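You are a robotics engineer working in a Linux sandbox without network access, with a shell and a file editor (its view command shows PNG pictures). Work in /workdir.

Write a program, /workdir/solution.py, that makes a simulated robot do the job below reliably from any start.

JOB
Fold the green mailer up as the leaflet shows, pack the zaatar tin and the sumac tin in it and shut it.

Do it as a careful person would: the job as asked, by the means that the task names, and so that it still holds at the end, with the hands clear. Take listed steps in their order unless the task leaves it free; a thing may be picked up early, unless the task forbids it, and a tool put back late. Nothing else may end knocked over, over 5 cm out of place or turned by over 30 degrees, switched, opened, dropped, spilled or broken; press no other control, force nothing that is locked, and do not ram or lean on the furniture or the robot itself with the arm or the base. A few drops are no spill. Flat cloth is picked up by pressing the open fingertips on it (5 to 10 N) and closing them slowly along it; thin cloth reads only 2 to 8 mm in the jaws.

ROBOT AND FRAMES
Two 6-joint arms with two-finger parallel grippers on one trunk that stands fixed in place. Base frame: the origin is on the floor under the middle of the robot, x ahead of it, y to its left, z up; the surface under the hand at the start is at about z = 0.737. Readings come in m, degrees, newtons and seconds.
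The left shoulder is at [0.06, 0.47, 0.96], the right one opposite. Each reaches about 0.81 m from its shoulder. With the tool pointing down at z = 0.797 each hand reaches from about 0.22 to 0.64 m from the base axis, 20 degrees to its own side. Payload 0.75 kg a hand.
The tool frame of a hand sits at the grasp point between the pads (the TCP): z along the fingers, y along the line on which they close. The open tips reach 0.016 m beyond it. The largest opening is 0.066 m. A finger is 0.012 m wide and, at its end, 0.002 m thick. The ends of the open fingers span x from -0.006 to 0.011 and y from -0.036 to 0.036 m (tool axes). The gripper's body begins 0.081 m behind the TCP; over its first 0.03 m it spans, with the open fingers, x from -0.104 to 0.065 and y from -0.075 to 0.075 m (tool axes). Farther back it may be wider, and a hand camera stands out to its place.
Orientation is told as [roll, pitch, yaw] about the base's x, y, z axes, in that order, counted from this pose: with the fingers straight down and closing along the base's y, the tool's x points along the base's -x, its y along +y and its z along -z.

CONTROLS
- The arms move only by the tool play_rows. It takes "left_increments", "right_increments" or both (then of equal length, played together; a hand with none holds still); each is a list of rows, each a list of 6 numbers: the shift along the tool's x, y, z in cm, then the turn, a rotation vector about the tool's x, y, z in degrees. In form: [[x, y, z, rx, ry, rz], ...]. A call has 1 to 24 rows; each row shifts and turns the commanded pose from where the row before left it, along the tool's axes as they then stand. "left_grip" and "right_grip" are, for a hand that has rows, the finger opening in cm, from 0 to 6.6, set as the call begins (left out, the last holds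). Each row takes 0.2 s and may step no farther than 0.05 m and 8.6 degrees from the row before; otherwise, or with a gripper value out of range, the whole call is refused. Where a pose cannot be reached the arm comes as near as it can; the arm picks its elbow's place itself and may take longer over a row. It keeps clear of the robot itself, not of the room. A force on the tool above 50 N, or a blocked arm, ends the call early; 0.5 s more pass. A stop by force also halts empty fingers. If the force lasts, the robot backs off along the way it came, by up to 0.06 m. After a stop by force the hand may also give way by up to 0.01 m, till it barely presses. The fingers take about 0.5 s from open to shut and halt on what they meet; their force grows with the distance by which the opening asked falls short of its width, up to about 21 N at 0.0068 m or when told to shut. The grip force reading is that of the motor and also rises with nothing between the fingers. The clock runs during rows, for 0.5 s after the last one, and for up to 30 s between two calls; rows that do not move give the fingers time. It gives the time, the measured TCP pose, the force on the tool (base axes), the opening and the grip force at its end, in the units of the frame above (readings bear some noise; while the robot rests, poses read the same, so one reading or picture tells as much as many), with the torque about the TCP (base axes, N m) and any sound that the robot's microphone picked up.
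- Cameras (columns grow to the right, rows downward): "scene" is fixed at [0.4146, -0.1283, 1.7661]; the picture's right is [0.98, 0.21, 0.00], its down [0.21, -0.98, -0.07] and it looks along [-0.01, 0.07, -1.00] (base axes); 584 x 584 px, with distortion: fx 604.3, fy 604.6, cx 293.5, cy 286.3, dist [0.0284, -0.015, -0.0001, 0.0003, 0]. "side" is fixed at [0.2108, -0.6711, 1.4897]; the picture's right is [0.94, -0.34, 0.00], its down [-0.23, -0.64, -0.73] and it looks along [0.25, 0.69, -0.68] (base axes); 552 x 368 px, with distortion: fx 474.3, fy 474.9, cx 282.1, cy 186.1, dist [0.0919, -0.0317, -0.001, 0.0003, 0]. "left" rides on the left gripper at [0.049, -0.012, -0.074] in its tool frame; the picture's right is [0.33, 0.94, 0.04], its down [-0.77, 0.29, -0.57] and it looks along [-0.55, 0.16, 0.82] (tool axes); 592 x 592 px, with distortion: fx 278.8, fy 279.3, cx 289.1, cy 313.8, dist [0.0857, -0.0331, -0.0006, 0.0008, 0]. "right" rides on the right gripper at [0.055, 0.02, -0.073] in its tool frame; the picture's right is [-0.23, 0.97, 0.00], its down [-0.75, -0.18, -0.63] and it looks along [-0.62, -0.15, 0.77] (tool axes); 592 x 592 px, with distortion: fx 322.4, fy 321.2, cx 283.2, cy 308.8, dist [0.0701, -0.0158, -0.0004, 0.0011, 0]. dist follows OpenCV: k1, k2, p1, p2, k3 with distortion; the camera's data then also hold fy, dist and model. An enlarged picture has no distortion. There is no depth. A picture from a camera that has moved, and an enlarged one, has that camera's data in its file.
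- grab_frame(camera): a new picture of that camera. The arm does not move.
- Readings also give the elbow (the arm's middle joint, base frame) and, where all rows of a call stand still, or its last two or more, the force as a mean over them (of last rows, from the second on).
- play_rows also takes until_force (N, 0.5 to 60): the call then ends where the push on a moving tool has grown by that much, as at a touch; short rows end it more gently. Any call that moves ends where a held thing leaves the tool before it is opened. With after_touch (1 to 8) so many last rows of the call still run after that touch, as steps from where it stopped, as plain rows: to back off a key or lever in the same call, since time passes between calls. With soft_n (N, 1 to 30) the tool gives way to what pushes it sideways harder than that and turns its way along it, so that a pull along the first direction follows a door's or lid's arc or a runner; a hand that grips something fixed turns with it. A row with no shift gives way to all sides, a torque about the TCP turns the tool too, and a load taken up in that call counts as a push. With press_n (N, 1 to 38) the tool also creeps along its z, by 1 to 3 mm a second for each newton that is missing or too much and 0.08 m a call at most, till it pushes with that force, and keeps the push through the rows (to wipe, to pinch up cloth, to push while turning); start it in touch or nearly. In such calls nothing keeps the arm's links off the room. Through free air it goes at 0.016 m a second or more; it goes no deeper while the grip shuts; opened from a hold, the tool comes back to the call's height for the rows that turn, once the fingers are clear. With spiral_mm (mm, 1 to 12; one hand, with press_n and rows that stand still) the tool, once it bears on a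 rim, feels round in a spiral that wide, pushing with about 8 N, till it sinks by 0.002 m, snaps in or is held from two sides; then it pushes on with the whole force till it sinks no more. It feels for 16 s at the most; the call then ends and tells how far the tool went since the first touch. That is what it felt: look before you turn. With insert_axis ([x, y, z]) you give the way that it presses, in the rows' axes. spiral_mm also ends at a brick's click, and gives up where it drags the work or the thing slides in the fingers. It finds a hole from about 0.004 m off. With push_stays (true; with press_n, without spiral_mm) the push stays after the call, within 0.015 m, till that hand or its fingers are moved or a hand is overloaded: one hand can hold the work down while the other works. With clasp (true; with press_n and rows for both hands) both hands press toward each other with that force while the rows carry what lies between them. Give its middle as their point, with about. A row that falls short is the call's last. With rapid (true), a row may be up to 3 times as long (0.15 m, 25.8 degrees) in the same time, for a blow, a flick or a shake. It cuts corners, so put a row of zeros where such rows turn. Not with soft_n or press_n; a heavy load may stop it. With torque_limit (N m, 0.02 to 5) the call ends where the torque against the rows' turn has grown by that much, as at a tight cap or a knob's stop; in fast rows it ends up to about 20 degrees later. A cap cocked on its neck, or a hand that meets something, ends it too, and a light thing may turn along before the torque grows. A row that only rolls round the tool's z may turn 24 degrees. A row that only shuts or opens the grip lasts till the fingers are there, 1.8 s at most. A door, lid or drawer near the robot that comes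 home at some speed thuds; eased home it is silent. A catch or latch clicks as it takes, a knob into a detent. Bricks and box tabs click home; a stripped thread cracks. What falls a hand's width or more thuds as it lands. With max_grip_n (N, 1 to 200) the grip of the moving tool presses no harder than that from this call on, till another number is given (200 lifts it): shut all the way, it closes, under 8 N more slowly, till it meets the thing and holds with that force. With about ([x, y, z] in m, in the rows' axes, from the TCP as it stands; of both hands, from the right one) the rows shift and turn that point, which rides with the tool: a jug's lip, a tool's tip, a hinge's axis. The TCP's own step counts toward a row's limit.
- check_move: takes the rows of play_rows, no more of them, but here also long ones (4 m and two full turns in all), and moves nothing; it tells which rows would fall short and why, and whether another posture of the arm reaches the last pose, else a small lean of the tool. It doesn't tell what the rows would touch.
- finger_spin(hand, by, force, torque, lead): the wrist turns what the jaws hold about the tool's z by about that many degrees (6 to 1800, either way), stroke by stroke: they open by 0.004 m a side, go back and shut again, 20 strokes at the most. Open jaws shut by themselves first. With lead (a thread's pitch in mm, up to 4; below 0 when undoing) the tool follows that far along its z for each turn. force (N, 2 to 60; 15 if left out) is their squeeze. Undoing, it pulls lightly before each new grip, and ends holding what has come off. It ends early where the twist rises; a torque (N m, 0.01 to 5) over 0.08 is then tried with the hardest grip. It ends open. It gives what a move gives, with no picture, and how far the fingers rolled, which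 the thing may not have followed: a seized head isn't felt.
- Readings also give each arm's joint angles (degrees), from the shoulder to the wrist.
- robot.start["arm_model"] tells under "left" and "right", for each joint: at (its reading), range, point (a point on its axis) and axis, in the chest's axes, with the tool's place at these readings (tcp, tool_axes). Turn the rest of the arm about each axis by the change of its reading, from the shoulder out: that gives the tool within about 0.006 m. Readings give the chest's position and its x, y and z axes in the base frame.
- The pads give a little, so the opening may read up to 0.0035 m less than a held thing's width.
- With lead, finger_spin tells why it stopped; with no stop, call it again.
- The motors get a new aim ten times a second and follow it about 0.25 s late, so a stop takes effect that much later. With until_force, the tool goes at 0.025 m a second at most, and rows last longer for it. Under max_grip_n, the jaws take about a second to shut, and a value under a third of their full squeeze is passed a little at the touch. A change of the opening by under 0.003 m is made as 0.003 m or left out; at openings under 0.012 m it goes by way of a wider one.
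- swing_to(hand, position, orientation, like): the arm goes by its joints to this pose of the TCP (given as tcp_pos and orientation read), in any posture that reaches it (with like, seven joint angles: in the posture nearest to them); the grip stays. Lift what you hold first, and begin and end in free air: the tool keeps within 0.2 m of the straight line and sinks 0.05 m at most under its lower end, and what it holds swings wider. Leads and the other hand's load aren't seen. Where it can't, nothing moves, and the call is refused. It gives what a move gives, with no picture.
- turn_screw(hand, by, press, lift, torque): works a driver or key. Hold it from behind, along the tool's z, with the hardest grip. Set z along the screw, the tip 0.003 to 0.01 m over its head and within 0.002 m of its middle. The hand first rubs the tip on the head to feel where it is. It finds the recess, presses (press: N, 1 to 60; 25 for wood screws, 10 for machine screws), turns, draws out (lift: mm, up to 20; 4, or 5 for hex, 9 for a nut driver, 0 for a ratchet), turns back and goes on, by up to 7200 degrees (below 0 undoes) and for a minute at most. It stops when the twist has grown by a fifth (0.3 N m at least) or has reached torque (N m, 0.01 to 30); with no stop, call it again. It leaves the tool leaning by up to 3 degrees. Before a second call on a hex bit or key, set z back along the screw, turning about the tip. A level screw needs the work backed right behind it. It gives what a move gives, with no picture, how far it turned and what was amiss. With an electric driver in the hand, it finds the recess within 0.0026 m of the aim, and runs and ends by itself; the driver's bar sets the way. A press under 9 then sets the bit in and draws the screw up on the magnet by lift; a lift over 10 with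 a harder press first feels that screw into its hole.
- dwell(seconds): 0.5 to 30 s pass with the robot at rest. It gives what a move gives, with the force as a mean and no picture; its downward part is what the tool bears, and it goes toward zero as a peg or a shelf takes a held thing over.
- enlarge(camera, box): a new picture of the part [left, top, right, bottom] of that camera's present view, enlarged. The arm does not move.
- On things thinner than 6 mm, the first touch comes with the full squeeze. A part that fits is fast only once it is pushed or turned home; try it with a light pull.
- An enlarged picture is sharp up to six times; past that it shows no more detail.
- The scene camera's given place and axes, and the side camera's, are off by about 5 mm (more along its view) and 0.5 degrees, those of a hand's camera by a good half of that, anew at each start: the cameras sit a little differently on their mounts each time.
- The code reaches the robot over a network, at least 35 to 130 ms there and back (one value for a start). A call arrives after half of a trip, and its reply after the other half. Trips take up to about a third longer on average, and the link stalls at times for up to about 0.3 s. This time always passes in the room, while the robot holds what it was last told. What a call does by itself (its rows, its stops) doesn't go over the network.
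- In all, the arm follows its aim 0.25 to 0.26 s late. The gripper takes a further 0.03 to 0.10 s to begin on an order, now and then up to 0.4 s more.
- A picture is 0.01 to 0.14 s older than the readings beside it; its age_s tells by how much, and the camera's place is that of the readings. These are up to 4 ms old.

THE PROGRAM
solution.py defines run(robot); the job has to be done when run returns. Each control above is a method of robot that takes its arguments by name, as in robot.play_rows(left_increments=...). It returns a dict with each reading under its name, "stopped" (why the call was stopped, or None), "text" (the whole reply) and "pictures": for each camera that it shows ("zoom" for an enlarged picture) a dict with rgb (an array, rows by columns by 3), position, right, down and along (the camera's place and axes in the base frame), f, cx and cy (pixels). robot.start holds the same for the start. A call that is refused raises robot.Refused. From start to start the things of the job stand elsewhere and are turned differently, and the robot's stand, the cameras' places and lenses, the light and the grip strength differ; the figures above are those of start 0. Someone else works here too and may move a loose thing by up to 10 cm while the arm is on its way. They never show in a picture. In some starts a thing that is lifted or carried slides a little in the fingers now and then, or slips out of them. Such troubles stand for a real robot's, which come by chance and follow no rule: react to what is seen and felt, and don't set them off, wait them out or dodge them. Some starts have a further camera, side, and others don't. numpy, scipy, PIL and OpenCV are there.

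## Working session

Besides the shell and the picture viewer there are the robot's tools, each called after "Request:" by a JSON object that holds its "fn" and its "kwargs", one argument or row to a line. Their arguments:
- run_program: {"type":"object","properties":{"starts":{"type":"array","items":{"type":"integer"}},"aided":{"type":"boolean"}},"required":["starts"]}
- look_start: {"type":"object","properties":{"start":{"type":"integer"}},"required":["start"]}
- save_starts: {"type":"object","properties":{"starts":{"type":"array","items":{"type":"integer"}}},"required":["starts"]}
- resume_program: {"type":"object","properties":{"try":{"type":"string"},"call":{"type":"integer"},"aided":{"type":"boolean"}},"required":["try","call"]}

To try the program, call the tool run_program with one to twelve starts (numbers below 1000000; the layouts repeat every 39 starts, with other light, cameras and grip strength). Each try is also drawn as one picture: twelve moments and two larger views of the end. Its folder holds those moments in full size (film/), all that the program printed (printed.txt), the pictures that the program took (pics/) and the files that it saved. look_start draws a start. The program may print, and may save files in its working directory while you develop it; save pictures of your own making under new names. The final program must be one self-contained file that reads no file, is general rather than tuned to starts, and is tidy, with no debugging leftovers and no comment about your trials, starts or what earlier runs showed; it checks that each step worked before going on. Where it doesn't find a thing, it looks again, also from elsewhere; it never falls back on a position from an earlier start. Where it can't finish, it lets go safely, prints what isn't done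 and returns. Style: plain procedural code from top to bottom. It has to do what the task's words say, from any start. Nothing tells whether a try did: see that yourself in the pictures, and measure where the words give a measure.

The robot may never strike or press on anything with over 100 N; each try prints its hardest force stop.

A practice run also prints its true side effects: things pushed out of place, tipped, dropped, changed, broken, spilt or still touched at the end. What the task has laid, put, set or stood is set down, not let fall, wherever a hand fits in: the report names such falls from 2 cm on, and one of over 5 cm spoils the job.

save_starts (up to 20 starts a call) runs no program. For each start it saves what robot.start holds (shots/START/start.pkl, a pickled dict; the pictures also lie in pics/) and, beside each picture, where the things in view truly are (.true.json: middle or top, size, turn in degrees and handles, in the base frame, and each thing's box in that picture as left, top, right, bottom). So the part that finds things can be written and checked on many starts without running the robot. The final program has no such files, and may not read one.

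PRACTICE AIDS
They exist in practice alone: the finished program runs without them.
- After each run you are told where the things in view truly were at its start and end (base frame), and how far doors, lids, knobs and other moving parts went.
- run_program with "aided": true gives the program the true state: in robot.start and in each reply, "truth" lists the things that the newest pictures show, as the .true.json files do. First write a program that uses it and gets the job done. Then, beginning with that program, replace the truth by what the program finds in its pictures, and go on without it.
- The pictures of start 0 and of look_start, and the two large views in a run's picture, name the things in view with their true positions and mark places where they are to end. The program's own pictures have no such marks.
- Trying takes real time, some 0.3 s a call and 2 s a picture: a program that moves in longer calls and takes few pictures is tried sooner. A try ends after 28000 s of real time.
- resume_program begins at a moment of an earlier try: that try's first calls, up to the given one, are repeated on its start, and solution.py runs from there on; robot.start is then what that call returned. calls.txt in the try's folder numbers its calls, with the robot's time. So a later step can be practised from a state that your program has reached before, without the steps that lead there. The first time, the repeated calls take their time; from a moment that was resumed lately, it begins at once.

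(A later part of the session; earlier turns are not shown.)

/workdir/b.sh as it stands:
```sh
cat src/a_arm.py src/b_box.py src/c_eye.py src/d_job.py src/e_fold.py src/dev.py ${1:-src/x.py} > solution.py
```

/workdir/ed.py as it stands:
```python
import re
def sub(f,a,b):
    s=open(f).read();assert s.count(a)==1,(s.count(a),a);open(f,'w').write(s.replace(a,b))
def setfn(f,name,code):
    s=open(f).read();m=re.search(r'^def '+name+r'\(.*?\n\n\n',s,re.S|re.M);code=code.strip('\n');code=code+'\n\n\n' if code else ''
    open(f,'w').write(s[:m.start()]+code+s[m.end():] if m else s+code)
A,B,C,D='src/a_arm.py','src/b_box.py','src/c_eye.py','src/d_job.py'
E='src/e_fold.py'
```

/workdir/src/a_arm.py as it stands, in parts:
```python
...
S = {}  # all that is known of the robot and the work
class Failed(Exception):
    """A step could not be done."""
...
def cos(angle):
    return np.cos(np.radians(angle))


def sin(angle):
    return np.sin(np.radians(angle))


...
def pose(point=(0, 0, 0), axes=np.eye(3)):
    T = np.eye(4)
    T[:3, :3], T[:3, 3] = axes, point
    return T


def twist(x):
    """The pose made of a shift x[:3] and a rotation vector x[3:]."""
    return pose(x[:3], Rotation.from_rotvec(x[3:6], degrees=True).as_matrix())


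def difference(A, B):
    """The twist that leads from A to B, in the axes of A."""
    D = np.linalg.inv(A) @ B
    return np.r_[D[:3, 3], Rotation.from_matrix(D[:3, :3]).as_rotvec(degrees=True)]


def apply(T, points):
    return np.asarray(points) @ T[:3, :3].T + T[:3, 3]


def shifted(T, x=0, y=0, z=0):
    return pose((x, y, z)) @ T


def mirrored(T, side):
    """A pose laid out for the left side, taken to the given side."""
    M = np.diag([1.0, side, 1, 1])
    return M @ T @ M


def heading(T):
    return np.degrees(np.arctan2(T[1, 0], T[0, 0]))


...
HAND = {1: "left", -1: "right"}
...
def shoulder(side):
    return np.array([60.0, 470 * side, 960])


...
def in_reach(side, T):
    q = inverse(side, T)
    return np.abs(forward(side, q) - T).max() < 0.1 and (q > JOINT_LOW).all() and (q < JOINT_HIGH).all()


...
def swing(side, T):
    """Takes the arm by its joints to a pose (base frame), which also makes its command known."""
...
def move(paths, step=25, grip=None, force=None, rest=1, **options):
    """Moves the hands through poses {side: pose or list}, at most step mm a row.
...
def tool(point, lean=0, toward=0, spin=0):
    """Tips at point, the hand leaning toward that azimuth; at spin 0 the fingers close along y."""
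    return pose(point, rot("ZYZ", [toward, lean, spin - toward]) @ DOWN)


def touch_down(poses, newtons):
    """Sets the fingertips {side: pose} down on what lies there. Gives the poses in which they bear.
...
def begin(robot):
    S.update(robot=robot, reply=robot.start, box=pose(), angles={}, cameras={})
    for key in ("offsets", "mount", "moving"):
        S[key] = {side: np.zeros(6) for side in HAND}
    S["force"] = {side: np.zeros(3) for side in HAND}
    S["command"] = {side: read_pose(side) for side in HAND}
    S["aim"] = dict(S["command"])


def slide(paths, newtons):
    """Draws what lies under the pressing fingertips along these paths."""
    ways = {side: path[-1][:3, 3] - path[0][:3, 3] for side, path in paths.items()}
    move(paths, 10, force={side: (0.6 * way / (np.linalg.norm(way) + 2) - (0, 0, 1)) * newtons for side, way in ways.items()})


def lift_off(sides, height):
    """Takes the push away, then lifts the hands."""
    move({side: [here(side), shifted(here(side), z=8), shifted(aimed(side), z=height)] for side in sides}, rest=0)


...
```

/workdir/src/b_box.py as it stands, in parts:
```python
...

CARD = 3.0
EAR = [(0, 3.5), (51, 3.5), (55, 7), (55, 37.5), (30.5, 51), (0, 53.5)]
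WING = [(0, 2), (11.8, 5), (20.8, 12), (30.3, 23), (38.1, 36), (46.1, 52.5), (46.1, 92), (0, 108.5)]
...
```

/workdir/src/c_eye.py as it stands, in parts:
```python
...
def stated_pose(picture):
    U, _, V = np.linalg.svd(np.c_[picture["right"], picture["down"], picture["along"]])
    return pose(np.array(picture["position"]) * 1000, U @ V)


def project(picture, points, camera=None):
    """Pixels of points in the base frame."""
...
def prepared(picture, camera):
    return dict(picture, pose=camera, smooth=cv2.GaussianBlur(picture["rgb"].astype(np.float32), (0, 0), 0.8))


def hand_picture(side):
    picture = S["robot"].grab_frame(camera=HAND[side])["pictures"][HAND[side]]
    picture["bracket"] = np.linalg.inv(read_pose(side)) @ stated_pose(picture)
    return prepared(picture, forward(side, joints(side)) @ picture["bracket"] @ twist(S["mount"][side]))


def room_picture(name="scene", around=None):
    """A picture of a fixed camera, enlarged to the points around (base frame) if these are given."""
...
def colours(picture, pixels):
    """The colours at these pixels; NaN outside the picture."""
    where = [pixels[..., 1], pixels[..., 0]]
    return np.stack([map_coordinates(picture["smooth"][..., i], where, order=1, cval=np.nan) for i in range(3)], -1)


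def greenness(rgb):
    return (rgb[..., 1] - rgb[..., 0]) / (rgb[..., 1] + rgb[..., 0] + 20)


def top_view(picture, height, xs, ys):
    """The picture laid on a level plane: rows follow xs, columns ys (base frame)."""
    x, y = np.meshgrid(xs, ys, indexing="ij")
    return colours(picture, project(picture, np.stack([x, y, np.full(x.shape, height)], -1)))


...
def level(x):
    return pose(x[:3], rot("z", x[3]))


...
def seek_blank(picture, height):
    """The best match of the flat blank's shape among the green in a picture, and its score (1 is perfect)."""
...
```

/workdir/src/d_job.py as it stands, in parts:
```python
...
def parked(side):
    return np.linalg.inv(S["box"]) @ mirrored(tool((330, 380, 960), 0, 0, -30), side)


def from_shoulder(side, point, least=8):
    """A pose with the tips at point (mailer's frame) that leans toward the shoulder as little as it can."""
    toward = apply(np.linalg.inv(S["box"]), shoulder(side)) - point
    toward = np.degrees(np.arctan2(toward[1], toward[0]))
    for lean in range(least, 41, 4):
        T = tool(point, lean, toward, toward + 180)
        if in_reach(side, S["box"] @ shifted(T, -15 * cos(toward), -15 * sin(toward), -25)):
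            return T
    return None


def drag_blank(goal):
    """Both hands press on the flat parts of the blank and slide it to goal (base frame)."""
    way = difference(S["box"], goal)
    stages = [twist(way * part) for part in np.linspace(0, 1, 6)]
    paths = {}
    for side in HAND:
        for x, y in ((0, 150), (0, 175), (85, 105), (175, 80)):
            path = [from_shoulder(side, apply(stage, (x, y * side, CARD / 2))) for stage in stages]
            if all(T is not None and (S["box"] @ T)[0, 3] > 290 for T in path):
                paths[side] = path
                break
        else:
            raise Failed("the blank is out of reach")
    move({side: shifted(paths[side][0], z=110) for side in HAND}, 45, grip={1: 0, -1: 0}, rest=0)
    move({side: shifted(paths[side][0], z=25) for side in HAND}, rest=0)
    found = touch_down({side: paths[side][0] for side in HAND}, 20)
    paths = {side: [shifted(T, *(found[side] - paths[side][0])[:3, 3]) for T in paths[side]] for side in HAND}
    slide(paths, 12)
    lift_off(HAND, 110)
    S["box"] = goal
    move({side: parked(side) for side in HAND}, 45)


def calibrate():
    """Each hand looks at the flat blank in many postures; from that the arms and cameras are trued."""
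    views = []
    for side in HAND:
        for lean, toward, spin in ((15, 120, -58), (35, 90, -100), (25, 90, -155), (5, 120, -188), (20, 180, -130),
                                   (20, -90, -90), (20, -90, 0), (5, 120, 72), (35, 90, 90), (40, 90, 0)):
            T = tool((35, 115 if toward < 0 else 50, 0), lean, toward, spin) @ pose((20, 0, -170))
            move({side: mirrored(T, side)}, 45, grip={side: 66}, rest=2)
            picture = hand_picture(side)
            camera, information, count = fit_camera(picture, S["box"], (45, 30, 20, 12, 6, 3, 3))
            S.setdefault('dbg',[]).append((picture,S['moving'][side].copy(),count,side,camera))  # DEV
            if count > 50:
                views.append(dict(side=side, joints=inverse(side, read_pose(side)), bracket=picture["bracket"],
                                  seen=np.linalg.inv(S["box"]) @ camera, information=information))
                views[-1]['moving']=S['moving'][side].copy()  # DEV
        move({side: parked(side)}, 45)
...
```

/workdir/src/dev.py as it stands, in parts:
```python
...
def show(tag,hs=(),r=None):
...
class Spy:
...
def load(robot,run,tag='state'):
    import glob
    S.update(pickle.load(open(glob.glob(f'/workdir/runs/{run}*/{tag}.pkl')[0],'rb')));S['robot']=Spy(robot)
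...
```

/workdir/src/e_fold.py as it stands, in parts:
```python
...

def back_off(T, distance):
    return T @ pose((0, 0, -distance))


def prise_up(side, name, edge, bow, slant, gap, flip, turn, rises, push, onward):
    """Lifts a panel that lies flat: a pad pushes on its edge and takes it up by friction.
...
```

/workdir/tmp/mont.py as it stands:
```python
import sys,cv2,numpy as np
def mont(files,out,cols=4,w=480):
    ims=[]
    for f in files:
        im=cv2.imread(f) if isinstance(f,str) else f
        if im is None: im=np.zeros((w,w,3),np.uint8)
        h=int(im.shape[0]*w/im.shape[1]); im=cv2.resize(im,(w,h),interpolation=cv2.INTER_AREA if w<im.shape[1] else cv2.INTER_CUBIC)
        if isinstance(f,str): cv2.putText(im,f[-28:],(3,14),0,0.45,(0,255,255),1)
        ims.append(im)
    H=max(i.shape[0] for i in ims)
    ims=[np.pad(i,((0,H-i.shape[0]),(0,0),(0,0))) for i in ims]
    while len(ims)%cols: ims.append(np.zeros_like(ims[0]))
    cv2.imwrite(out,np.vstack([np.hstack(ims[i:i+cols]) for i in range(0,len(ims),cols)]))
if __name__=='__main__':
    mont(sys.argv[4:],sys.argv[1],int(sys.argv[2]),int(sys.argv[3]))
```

View /workdir/tmp/m.png

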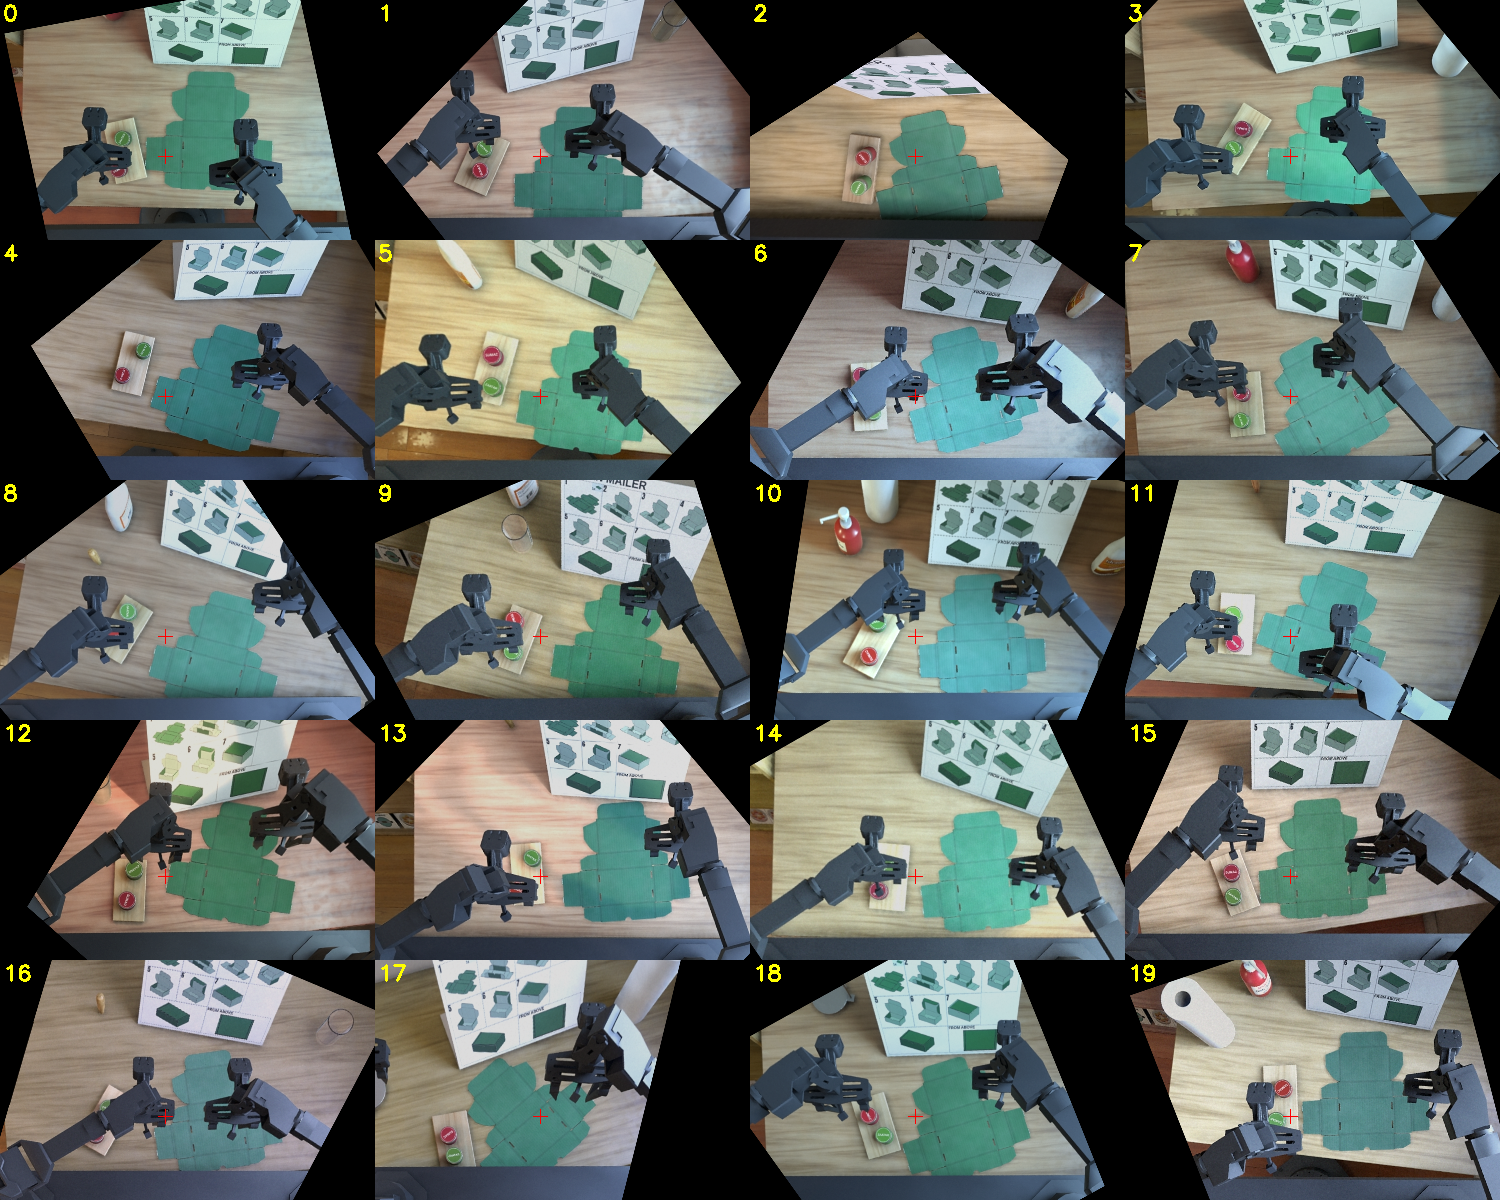

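```bash
cd /workdir
cat > tmp/sh.py <<'E'
exec(open('src/dry.py').read())
import json,glob
def shot(s):
    st=pickle.load(open(f'shots/{s}/start.pkl','rb'));T={}
    for f in glob.glob(f'shots/{s}/pics/*.true.json'):
        for t in json.load(open(f))['things']: T[t['name']]=t
    return {n:prepared(p,stated_pose(p)) for n,p in st['pictures'].items()},T
E
cat > tmp/t5.py <<'E'
exec(open('tmp/sh.py').read())
ims=[]
for s in range(0,39):
    P,T=shot(s);c=(np.array(T['zaatar tin']['centre'])+T['sumac tin']['centre'])*500
    if s<39: print(s,P['scene']['pose'][:3,3].round(),round(P['scene']['f']),P['scene']['rgb'].shape[:2],P['left']['rgb'].shape[:2],round(P['left']['f']),end=' | ' if s%2==0 else '\n')
    if s<20:
        im=np.nan_to_num(top_view(P['left'],c[2]+14,c[0]-np.arange(-140,140),c[1]-np.arange(-140,140)))
        ims.append(im[...,::-1].clip(0,255).astype('u1'))
mont(ims,'tmp/m.png',5,280)
E
python tmp/t5.py
```

```text
0 [ 415. -128. 1766.] 604 (584, 584) (592, 592) 279 | 1 [ 159.   91. 1771.] 593 (584, 584) (592, 592) 265
2 [ 774. -400. 1458.] 598 (584, 584) (592, 592) 293 | 3 [ 286. -244. 1766.] 522 (584, 584) (592, 592) 322
4 [ 179.  181. 1936.] 724 (584, 584) (592, 592) 283 | 5 [ 215. -191. 1687.] 494 (584, 584) (592, 592) 335
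6 [ 162.   85. 1704.] 530 (584, 584) (592, 592) 314 | 7 [ 166. -168. 1743.] 485 (584, 584) (592, 592) 278
8 [ 228.  -59. 1751.] 549 (584, 584) (592, 592) 266 | 9 [ 146. -185. 1735.] 521 (584, 584) (592, 592) 297
10 [ -70.   38. 2059.] 780 (584, 584) (592, 592) 262 | 11 [ 253.   18. 1761.] 556 (584, 584) (592, 592) 295
12 [  51.   81. 1722.] 585 (584, 584) (592, 592) 283 | 13 [ 236. -233. 1731.] 477 (584, 584) (592, 592) 279
14 [ 227. -121. 1769.] 504 (584, 584) (592, 592) 310 | 15 [ 113.  128. 1708.] 526 (584, 584) (592, 592) 285
16 [  -2.  137. 2075.] 785 (584, 584) (592, 592) 291 | 17 [ -19.  200. 1719.] 621 (584, 584) (592, 592) 319
18 [ 117. -175. 1704.] 601 (584, 584) (592, 592) 306 | 19 [ 297. -164. 1751.] 577 (584, 584) (592, 592) 291
20 [ -61.   68. 2004.] 828 (584, 584) (592, 592) 299 | 21 [ -42.  -26. 2079.] 796 (584, 584) (592, 592) 274
22 [ 190. -355. 1705.] 498 (584, 584) (592, 592) 279 | 23 [ 305. -263. 1799.] 545 (584, 584) (592, 592) 307
24 [  54.  142. 1725.] 587 (584, 584) (592, 592) 310 | 25 [ -31. -150. 2019.] 780 (584, 584) (592, 592) 316
26 [ 287.  -52. 1744.] 569 (584, 584) (592, 592) 304 | 27 [  88.  176. 1735.] 550 (584, 584) (592, 592) 297
28 [ 175. -283. 1738.] 564 (584, 584) (592, 592) 324 | 29 [ 171. -203. 1770.] 608 (584, 584) (592, 592) 326
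30 [   4.   66. 1900.] 478 (584, 584) (592, 592) 262 | 31 [ 112. -389. 1731.] 494 (584, 584) (592, 592) 297
32 [ 319.  130. 1758.] 614 (584, 584) (592, 592) 345 | 33 [ 131. -452. 1726.] 483 (584, 584) (592, 592) 328
34 [  87.   30. 1711.] 584 (584, 584) (592, 592) 295 | 35 [ 204. -212. 1744.] 485 (584, 584) (592, 592) 274
36 [ 176.    2. 1742.] 564 (584, 584) (592, 592) 317 | 37 [ 111.  -50. 1742.] 545 (584, 584) (592, 592) 317
38 [  29.  -13. 1711.] 638 (584, 584) (592, 592) 291 | 
```

View /workdir/tmp/m.png

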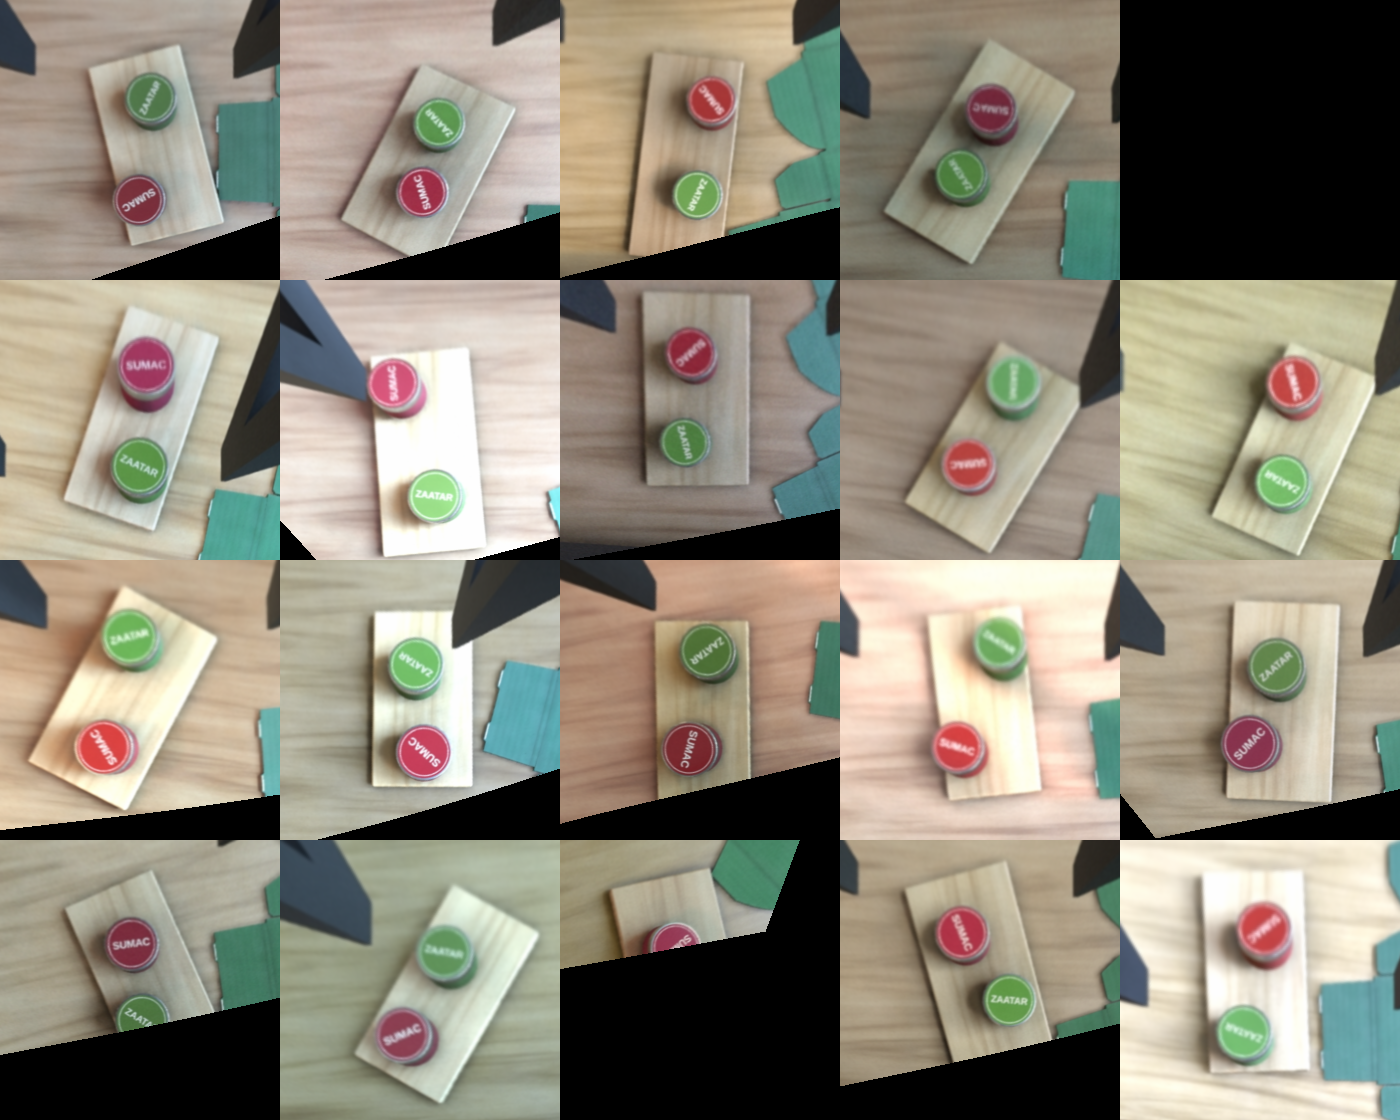

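```bash
cd /workdir && cat > tmp/e.py <<'E'
from ed import *
setfn(C,'seek_tin','''
def seek_tin(picture, name, near, reach):
    """The middle of a tin's top within reach of near (base frame), or None if it does not show."""
    cell = 2
    xs, ys = (near[i] + np.arange(-reach - 44, reach + 45, cell) for i in (0, 1))
    rgb = top_view(picture, near[2], xs, ys)
    tint = -greenness(rgb) if name == "sumac" else np.minimum(greenness(rgb), greenness(rgb[..., ::-1]) - 0.08)
    tint = np.nan_to_num(tint).astype(np.float32)
    x, y = np.mgrid[-22:23, -22:23] * cell
    out, quarter = np.hypot(x, y), (x > 0) + 2 * (y > 0)

    def means(region):
        return [cv2.filter2D(tint, -1, (region & (quarter == i)) / (region & (quarter == i)).sum()) for i in range(4)]

    score = np.min(means((out > 9) & (out < 22)), 0) - np.sort(means((out > 34) & (out < 44)), 0)[2]
    i, j = np.unravel_index(score.argmax(), score.shape)
    if score[i, j] < 0.07:
        return None
    # The label's white ring gives the exact middle.
    xs, ys = xs[i] + np.arange(-40, 40.1, 0.5), ys[j] + np.arange(-40, 40.1, 0.5)
    pale = np.nan_to_num(np.log(top_view(picture, near[2], xs, ys).min(2) + 30), nan=4.5)
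    slope = np.gradient(cv2.GaussianBlur(pale, (0, 0), 1))
    slope = (slope / (np.hypot(*slope) + 0.03)).astype(np.float32)
    spokes = np.mgrid[-60:61, -60:61] / 2
    out, best = np.hypot(*spokes), (-1, None)
    for radius in np.arange(18, 28, 0.5):
        ring = abs(out - radius) < 0.5
        fit = sum(cv2.matchTemplate(slope[k], (spokes[k] * ring / ring.sum() / radius).astype(np.float32), cv2.TM_CCORR)
                  for k in (0, 1))
        _, peak, _, (j, i) = cv2.minMaxLoc(fit)
        best = max(best, (peak, (xs[i + 60], ys[j + 60], near[2]),radius))  # DEV
    S['dbg']=(score.max(),best[0],best[2])  # DEV
    return np.array(best[1]) if best[0] > 0.15 else None
''')
setfn(C,'seek_board','''
def seek_board(picture, near):
    """The board that covers near (base frame): its pose, half its length and width, and how sharp its edges are."""
    span = np.arange(-165, 166)
    best = (None, None, -1)
    for turn in np.arange(-90, 90, 1.5):
        frame = level((*near, turn))
        rgb = colours(picture, project(picture, apply(frame, np.stack(np.meshgrid(span, span[70:-70], 0, indexing="ij"), -1)[:, :, 0])))
        rgb = np.where((greenness(rgb) < 0.06)[..., None], np.log(rgb + 20), np.nan)
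        sides = []
        for axis, band, sizes in ((0, rgb[:, 65:-65], (185, 240)), (1, rgb[95:-95], (95, 126))):
            change = np.clip(np.nan_to_num(np.gradient(band, axis=axis)), -0.03, 0.03)
            edge = np.sqrt(np.linalg.norm(change.mean(1 - axis), axis=1))
            at = np.arange(len(edge)) - len(edge) // 2
            allowed = (at - at[:, None] > sizes[0]) & (at - at[:, None] < sizes[1]) & (at > 15) & (at[:, None] < -15)
            i, j = np.unravel_index((np.outer(edge, edge) * allowed).argmax(), allowed.shape)
            sides.append(((at[i] + at[j]) / 2, (at[j] - at[i]) / 2, edge[i] * edge[j]))
        middle, half, sharp = np.transpose(sides)
        if np.sqrt(sharp.prod()) > best[2]:
            best = (frame @ pose((*middle, 0)), half, np.sqrt(sharp.prod()))
    return best
''')
E
python tmp/e.py 2>&1 | tail -1; PYTHONPATH=. python tmp/e.py; cat > tmp/t5.py <<'E'
exec(open('tmp/sh.py').read())
import time
f=lambda a:str(np.round(a).astype(int).tolist()).replace(' ','')
for s in range(0,39):
    P,T=shot(s);o=[]
    for cam in('left','scene'):
        for n in('zaatar','sumac'):
            t=T[n+' tin'];c=np.r_[t['centre'][:2],t['foot_top_z'][1]]*1000;S['dbg']=(0,0,0)
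            r=seek_tin(P[cam],n,(380,130,c[2]),250)
            o.append('-' if r is None else f((r-c)[:2])+'%d/%d'%(S['dbg'][0]*100,S['dbg'][1]*100)+('/%d'%(S['dbg'][2]/t['size'][0]/5) if cam=='left' else ''))
        b=T.get('narrow beech board')
        if b and cam=='left':
            c=(np.array(T['zaatar tin']['centre'])+T['sumac tin']['centre'])*500;c[2]=b['foot_top_z'][1]*1000;t0=time.time()
            B,h,sh=seek_board(P[cam],c)
            o.append('B'+f([*(B[:2,3]-np.array(b['centre'][:2])*1000),(heading(B)-b['yaw'])%180-90,*(h*2-np.array(b['size'][1::-1])*1000),sh*1000]))
    print(s,*o)
print(time.time()-t0)
E
python tmp/t5.py
```

```text
0 [-8,-3]11/66/78 [-10,-6]21/82/80 B[-12,-6,2,-2,-3,49] [-12,2]17/57 -
1 [-17,-12]17/71/78 [-16,-8]34/83/80 B[-20,-13,-3,0,-2,52] [0,-2]23/48 [0,-2]33/68
2 [-6,-4]18/74/78 [-7,-4]25/73/76 B[75,-15,1,-34,-4,40] [18,-2]14/41 [16,-2]23/57
3 [-1,4]17/65/78 [0,6]30/69/78 B[-6,6,-2,5,-1,52] [4,-2]12/36 [3,-1]33/62
4 - - [4,-5]17/56 [4,-4]30/69
5 [4,0]20/74/79 [4,-5]29/72/79 B[1,-3,-4,4,0,47] [-3,7]15/51 [-2,8]35/59
6 [-18,6]17/69/79 [-20,8]27/69/75 B[-25,5,0,0,2,52] - [-82,-177]9/16
7 [22,16]17/71/80 [24,9]31/71/80 B[26,17,-5,2,2,51] [6,11]16/49 [2,4]11/38
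8 [-2,-10]12/46/79 [-4,-11]32/65/79 B[-4,-13,0,2,1,52] [-1,4]14/49 [96,5]11/16
9 [-10,-24]13/64/77 [-12,-30]30/69/75 B[-19,-26,-2,-9,-2,45] - [-5,-2]24/39
10 [8,24]18/61/78 [9,24]31/78/80 B[5,26,0,2,3,52] - [-4,6]32/63
11 [-8,2]17/67/77 [-7,-2]36/83/78 B[-11,-1,3,-6,-1,52] - [4,2]32/57
12 [0,6]18/75/78 [0,0]27/84/78 B[24,2,3,-21,-2,35] [4,-5]17/53 [4,-6]29/67
13 [7,4]16/55/79 [5,0]31/69/77 B[0,4,2,-12,4,37] [6,-12]17/53 -
14 [-4,-2]12/70/79 [-6,-4]25/81/79 B[-5,2,2,-2,7,47] - -
15 [-1,2]9/47/78 [-2,6]31/79/78 B[27,-34,-86,-1,-2,22] [4,-9]14/57 [5,-10]32/65
16 [-12,-3]10/51/77 [-14,-3]24/70/78 B[-15,-3,2,-1,0,50] - -
17 - [3,36]7/22/67 B[-104,172,80,-210,-116,0] [12,-9]20/58 [14,-8]29/64
18 [12,-5]20/75/81 [16,-6]34/73/81 B[34,-1,-2,-18,0,36] [-2,2]19/52 [-2,2]30/56
19 [0,6]15/53/78 [0,7]27/64/78 B[-89,6,0,-32,5,50] [5,-3]19/33 [8,-4]33/66
20 [-7,-11]16/77/80 [-8,-11]31/78/78 B[19,-8,0,0,-1,43] [5,-6]18/65 [4,-6]31/67
21 [-16,0]13/71/80 [-16,-2]21/65/78 B[-19,-2,0,-4,-1,52] [14,4]12/55 [15,4]18/48
22 [13,-4]19/66/82 [24,-2]28/66/86 B[10,-1,0,-4,4,46] [-6,1]13/47 [-8,1]32/59
23 [10,8]17/68/79 [10,9]29/71/79 B[9,11,0,0,4,52] [8,-4]8/15 [-11,2]34/48
24 - - B[-96,180,25,-213,-116,0] [-6,14]15/61 [-6,12]30/69
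25 [-22,-18]8/46/80 [-22,-14]29/79/78 B[62,-6,4,-1,2,38] [0,-5]10/53 [2,-4]25/56
26 [320,-282]14/21/69 [-10,5]29/73/78 B[-10,3,1,-7,-5,52] - [0,-4]26/51
27 [-10,4]11/47/79 [-10,2]33/80/79 B[28,-33,-82,-1,-4,24] [-11,-4]21/61 [-11,-4]35/65
28 [4,-20]15/64/79 [3,-21]36/78/79 B[3,-22,1,6,-2,48] [-8,0]13/53 [-8,-1]34/62
29 - [-3,0]36/81/79 B[-3,3,0,-1,8,48] - -
30 - - [3,-3]16/41 [4,-2]32/56
31 [16,11]14/59/81 [16,14]29/74/81 B[-44,29,-1,-11,5,47] [-1,2]17/48 -
32 [10,2]15/74/80 [6,8]33/85/80 B[29,8,-4,-13,-1,36] [-26,-54]8/18 [6,-4]37/73
33 [2,1]13/69/78 [0,4]23/49/76 B[1,2,0,-7,-2,51] [72,200]9/16 [1,7]30/57
34 [-2,11]16/73/80 [-2,11]33/75/80 B[8,13,2,-27,-4,40] [0,4]14/55 [-1,4]29/64
35 [-16,-4]15/59/76 [-14,-8]33/78/80 B[49,-2,3,-19,2,40] - [-6,-6]29/59
36 [-1,-3]19/70/78 [-1,-2]32/71/77 [-2,-7]10/36 -
37 [2,4]20/78/78 [2,4]36/74/78 B[18,3,-2,-34,6,43] [3,-4]18/54 [3,-3]34/48
38 [10,20]15/72/78 [8,16]26/67/78 B[9,24,-4,-7,7,39] [-8,6]14/58 [-8,6]28/66
1.2634224891662598
```

```bash
cd /workdir && cat > tmp/e.py <<'E'
from ed import *
setfn(C,'seek_tin','''
def ring_middle(picture, near):
    """The middle of a label's white ring close to near (base frame), or None if there is no such ring."""
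    xs, ys = (near[i] + np.arange(-40, 40.1, 0.5) for i in (0, 1))
    pale = np.nan_to_num(np.log(top_view(picture, near[2], xs, ys).min(2) + 30), nan=4.5)
    slope = np.gradient(cv2.GaussianBlur(pale, (0, 0), 1))
    slope = (slope / (np.hypot(*slope) + 0.03)).astype(np.float32)
    spokes, best = np.mgrid[-60:61, -60:61].astype(np.float32) / 2, (0.3, None)
    for radius in np.arange(17, 27, 0.5):
        ring = abs(np.hypot(*spokes) - radius) < 0.5
        fit = sum(cv2.matchTemplate(slope[k], spokes[k] * ring, cv2.TM_CCORR) for k in (0, 1))
        _, peak, _, (j, i) = cv2.minMaxLoc(fit / ring.sum() / radius)
        if peak > best[0]:
            best = (peak, np.array([xs[i + 60], ys[j + 60], near[2]]))
    return best[1]


def seek_tin(picture, name, near, reach):
    """The middle of a tin's top within reach of near (base frame), or None if it does not show."""
    cell = 2
    xs, ys = (near[i] + np.arange(-reach - 44, reach + 45, cell) for i in (0, 1))
    rgb = top_view(picture, near[2], xs, ys)
    tint = -greenness(rgb) if name == "sumac" else np.minimum(greenness(rgb), greenness(rgb[..., ::-1]) - 0.08)
    tint = np.nan_to_num(tint).astype(np.float32)
    x, y = np.mgrid[-22:23, -22:23] * cell
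    out, quarter = np.hypot(x, y), (x > 0) + 2 * (y > 0)

    def means(region):
        return [cv2.filter2D(tint, -1, (region & (quarter == i)) / (region & (quarter == i)).sum()) for i in range(4)]

    score = np.min(means((out > 9) & (out < 22)), 0) - np.sort(means((out > 34) & (out < 44)), 0)[2]
    for _ in range(4):
        _, peak, _, (j, i) = cv2.minMaxLoc(score)
        middle = ring_middle(picture, (xs[i], ys[j], near[2])) if peak > (0.12 if name == "sumac" else 0.04) else None
        if middle is not None:
            return middle
        cv2.circle(score, (j, i), 15, 0, -1)
    return None
''')
setfn(C,'seek_board','''
def seek_board(picture, covered):
    """The board that lies under these points (base frame): its pose, half its length and width, and a score."""
    span = np.arange(-165, 166)
    grid = np.stack(np.meshgrid(span, span[70:-70], 0, indexing="ij"), -1)[:, :, 0]
    best = (None, None, -1)
    for turn in np.arange(-90, 90, 1.5):
        frame = level((*np.mean(covered, 0), turn))
        margins = apply(np.linalg.inv(frame), covered).max(0) + 12
        rgb = colours(picture, project(picture, apply(frame, grid)))
        rgb = np.where((greenness(rgb) < 0.06)[..., None], np.log(rgb + 20), np.nan)
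        sides = []
        for axis, band, sizes in ((0, rgb[:, 65:-65], (185, 240)), (1, rgb[95:-95], (95, 126))):
            change = np.clip(np.nan_to_num(np.gradient(band, axis=axis)), -0.03, 0.03)
            edge = np.linalg.norm(change.mean(1 - axis), axis=1) / 0.052
            at = np.arange(len(edge)) - len(edge) // 2
            size = at - at[:, None]
            allowed = (size > sizes[0]) & (size < sizes[1]) & (at > margins[axis]) & (at[:, None] < -margins[axis])
            _, sharp, _, (j, i) = cv2.minMaxLoc(np.outer(edge, edge) * allowed)
            sides.append(((at[i] + at[j]) / 2, size[i, j] / 2, sharp))
        middle, half, sharp = np.transpose(sides)
        if sharp.prod() ** 0.25 > best[2]:
            best = (frame @ pose((*middle, 0)), half, sharp.prod() ** 0.25)
    return best
''')
setfn(D,'from_shoulder','''
def from_shoulder(side, point, least=8, spin=None):
    """A pose with the tips at point (mailer's frame) that leans toward the shoulder as little as it can."""
    toward = apply(np.linalg.inv(S["box"]), shoulder(side)) - point
    toward = np.degrees(np.arctan2(toward[1], toward[0]))
    for lean in range(least, 41, 4):
        T = tool(point, lean, toward, toward + 180 if spin is None else spin)
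        if in_reach(side, S["box"] @ shifted(T, -15 * cos(toward), -15 * sin(toward), -25)):
            return T
    raise Failed(f"the {HAND[side]} arm does not reach")


def look_down(point, height, spin=None):
    """A picture of the left hand's camera with the tips that high over a point (base frame)."""
    point = apply(np.linalg.inv(S["box"]), point)
    move({1: back_off(from_shoulder(1, point + (0, 0, 30), 0, spin), height - 30)}, 45, {1: 66}, rest=2)
    return hand_picture(1)


def find_tin(name):
    """Looks for a tin where it was last seen, then in the whole room, then from other places; ends close over it."""
    height = S["table"] + BOARD + TIN
    for place in (S["tins"].get(name), "scene", (380, 150), (330, 320), (400, 0), (500, 250)):
        if isinstance(place, str):
            found = seek_tin(room_picture(place), name, (380, 150, height), 300)
        elif place is not None:
            found = seek_tin(look_down((*place[:2], height), 160), name, (*place[:2], height), 180)
        if place is not None and found is not None:
            found = seek_tin(look_down(found, 70), name, (*found[:2], height), 130)
            if found is not None:
                S["tins"][name] = found
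                return found
    raise Failed(f"the {name} tin is not to be seen")


def find_board(ends):
    """The board's pose and half sizes, given two points that lie along it, and the picture it was found in."""
    along = np.degrees(np.arctan2(*(ends[1] - ends[0])[1::-1]))
    for height, turn in ((170, 0), (210, 30), (210, -30)):
        picture = look_down(np.mean(ends, 0), height, (along + 50) % 180 - 140 + turn)
        tins = [seek_tin(picture, name, top, 40) for name, top in S["tins"].items()]
        if all(top is not None for top in tins):
            board, half, score = seek_board(picture, [(*end[:2], S["table"] + BOARD) for end in tins or ends])
            print('board',board[:2,3],round(heading(board)),half*2,round(score,2))  # DEV
            if score > 0.5:
                # The close looks at the tins tell better where things lie than a look from this high.
                error = np.mean(tins, 0) - np.mean(ends, 0) if tins else np.zeros(3)
                return pose(-error) @ board, half
    raise Failed("the board is not to be seen")


def press_and_slide(paths, newtons, gap=0):
    """The fingertips come down at the beginning of these paths and draw along what lies there."""
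    move({side: shifted(path[0], z=110) for side, path in paths.items()}, 45, dict.fromkeys(paths, gap), rest=0)
    move({side: shifted(path[0], z=25) for side, path in paths.items()}, rest=0)
    found = touch_down({side: path[0] for side, path in paths.items()}, 22)
    slide({side: [pose((found[side] - path[0])[:3, 3]) @ T for T in path] for side, path in paths.items()}, newtons)
    show('slid', paths)  # DEV
    lift_off(paths, 110)


def clear_board(limit):
    """Slides the board, with the tins on it, to the left till all of it lies beyond y = limit."""
    for _ in range(4):
        tins = np.array([find_tin(name) for name in TINS])
        board, half = find_board(tins)
        S.setdefault("board home", board)
        S["board"] = board
        way = limit - board[1, 3] + abs(board[1, :2]) @ half
        if way < 0:
            return
        spots = np.mgrid[-120:121:4, -60:61:4, :1].reshape(3, -1).T
        margin = (half - abs(spots[:, :2])).min(1)
        spots = apply(board, spots)
        room = np.linalg.norm(spots[:, None, :2] - tins[:, :2], axis=2).min(1) - 40
        off_middle = spots - (board[:3, 3] + tins.mean(0)) / 2
        spot = spots[np.argmax(np.minimum(np.minimum(margin, room), 18) - abs(off_middle[:, 0]) / 15 + off_middle[:, 1] / 40)]
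        press_and_slide({1: [from_shoulder(1, spot + (0, y, 0)) for y in np.linspace(0, way + 15, 6)]}, 22)
    raise Failed("the board does not slide aside")


def find_blank():
    move({side: parked(side) for side in HAND}, 45)
    for name in ("scene", "side", "scene"):
        if name in S["robot"].start["pictures"]:
            box, score = seek_blank(room_picture(name), S["table"] + CARD / 2)
            print('blank',box[:2,3],round(heading(box)),round(score,2))  # DEV
            if score > 0.5:
                return box
    raise Failed("the mailer is not to be seen")
''')
setfn(D,'drag_blank','''
def drag_blank(goal):
    """The hands press on flat parts of the blank and slide it to goal (base frame), or one of them toward it."""
    way = difference(S["box"], goal)

    def path(side, spots, way):
        for x, y in spots:
            points = [apply(twist(way * part), (x, y * side, CARD / 2)) for part in np.linspace(0, 1, 6)]
            placed = apply(S["box"], points)
            if placed[:, 0].min() > 285 and np.linalg.norm((placed - shoulder(side))[:, :2], axis=1).max() < 660:
                return [from_shoulder(side, point) for point in points]
        return None

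    paths = {side: path(side, ((0, 150), (30, 180), (85, 110), (175, 80)), way) for side in HAND}
    if not all(paths.values()):
        side, way = (1 if S["box"][1, 3] > 0 else -1), way * (0.7, 0.7, 0, 0, 0, 0)
        paths = {side: path(side, ((85, 0), (170, 0)), way)}
    if not all(paths.values()):
        raise Failed("the blank is out of reach")
    press_and_slide(paths, 12)
    S["box"] = S["box"] @ twist(way)


def make_room():
    """Brings the blank to where both hands reach all of it."""
    for side in HAND:
        swing(side, parked(side))
    middle = min(-15, find_blank()[1, 3] + 245)
    clear_board(middle + 238)
    goal = level((295, middle, S["table"] + CARD / 2, 0))
    for _ in range(5):
        S["box"] = find_blank()
        way = difference(S["box"], goal)
        if np.linalg.norm(way[:2]) < 14 and abs(way[5]) < 4:
            return
        drag_blank(goal)
    raise Failed("the blank does not slide to its place")
''')
sub(A,'''box=pose(), angles={}, cameras={})''','''box=pose(), table=737, angles={}, tins={}, cameras={})''')
sub(B,'''CARD = 3.0
''','''CARD, BOARD, TIN = 3.0, 10, 28  # thicknesses
TINS = ("zaatar", "sumac")
''')
setfn(E,'back_off','')
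sub(A,'''def mirrored(''','''def back_off(T, distance):
    return T @ pose((0, 0, -distance))


def mirrored(''')
E
PYTHONPATH=. python tmp/e.py; grep -n "^def " src/c_eye.py | tail -8; cat > src/x.py <<'E'
def run(robot):
    begin(Spy(robot))
    make_room();show('end')
E
sh b.sh; python - <<'E'
import pickle
for s in (2,4,30,36,17,24):
    st=pickle.load(open(f'/workdir/shots/{s}/start.pkl','rb'));print(s,st['left_tcp_pos'],st['left_orientation'],st['right_tcp_pos'],list(st['pictures']))
E
```

```text
110:def fit_camera(picture, box, radii):
125:def level(x):
129:def fit_box(pictures, box, angles, radii=(16, 8, 4, 3)):
144:def seek_blank(picture, height):
162:def solve_calibration(views):
187:def ring_middle(picture, near):
203:def seek_tin(picture, name, near, reach):
226:def seek_board(picture, covered):
2 [0.3193, 0.1513, 1.0195] [0.8, 0.5, -0.2] [0.328, -0.1301, 1.0496] ['scene', 'right', 'left', 'side']
4 [0.3541, 0.6816, 1.0151] [-0.9, 1.3, 0.2] [0.3752, -0.1812, 0.9725] ['scene', 'right', 'left', 'side']
30 [0.3954, 0.6021, 0.9312] [-0.5, 1.5, 0.0] [0.3642, -0.3401, 0.98] ['scene', 'right', 'left', 'side']
36 [0.2779, 0.0781, 1.0717] [1.0, 0.5, -0.3] [0.3723, -0.1864, 0.9936] ['scene', 'right', 'left', 'side']
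17 [0.3411, 0.4664, 1.0277] [-0.1, 0.8, 0.1] [0.2883, 0.0129, 1.0387] ['scene', 'right', 'left', 'side']
24 [0.4142, 0.3654, 1.03] [0.4, 0.9, -0.1] [0.2824, -0.0593, 1.0678] ['scene', 'right', 'left', 'side']
```

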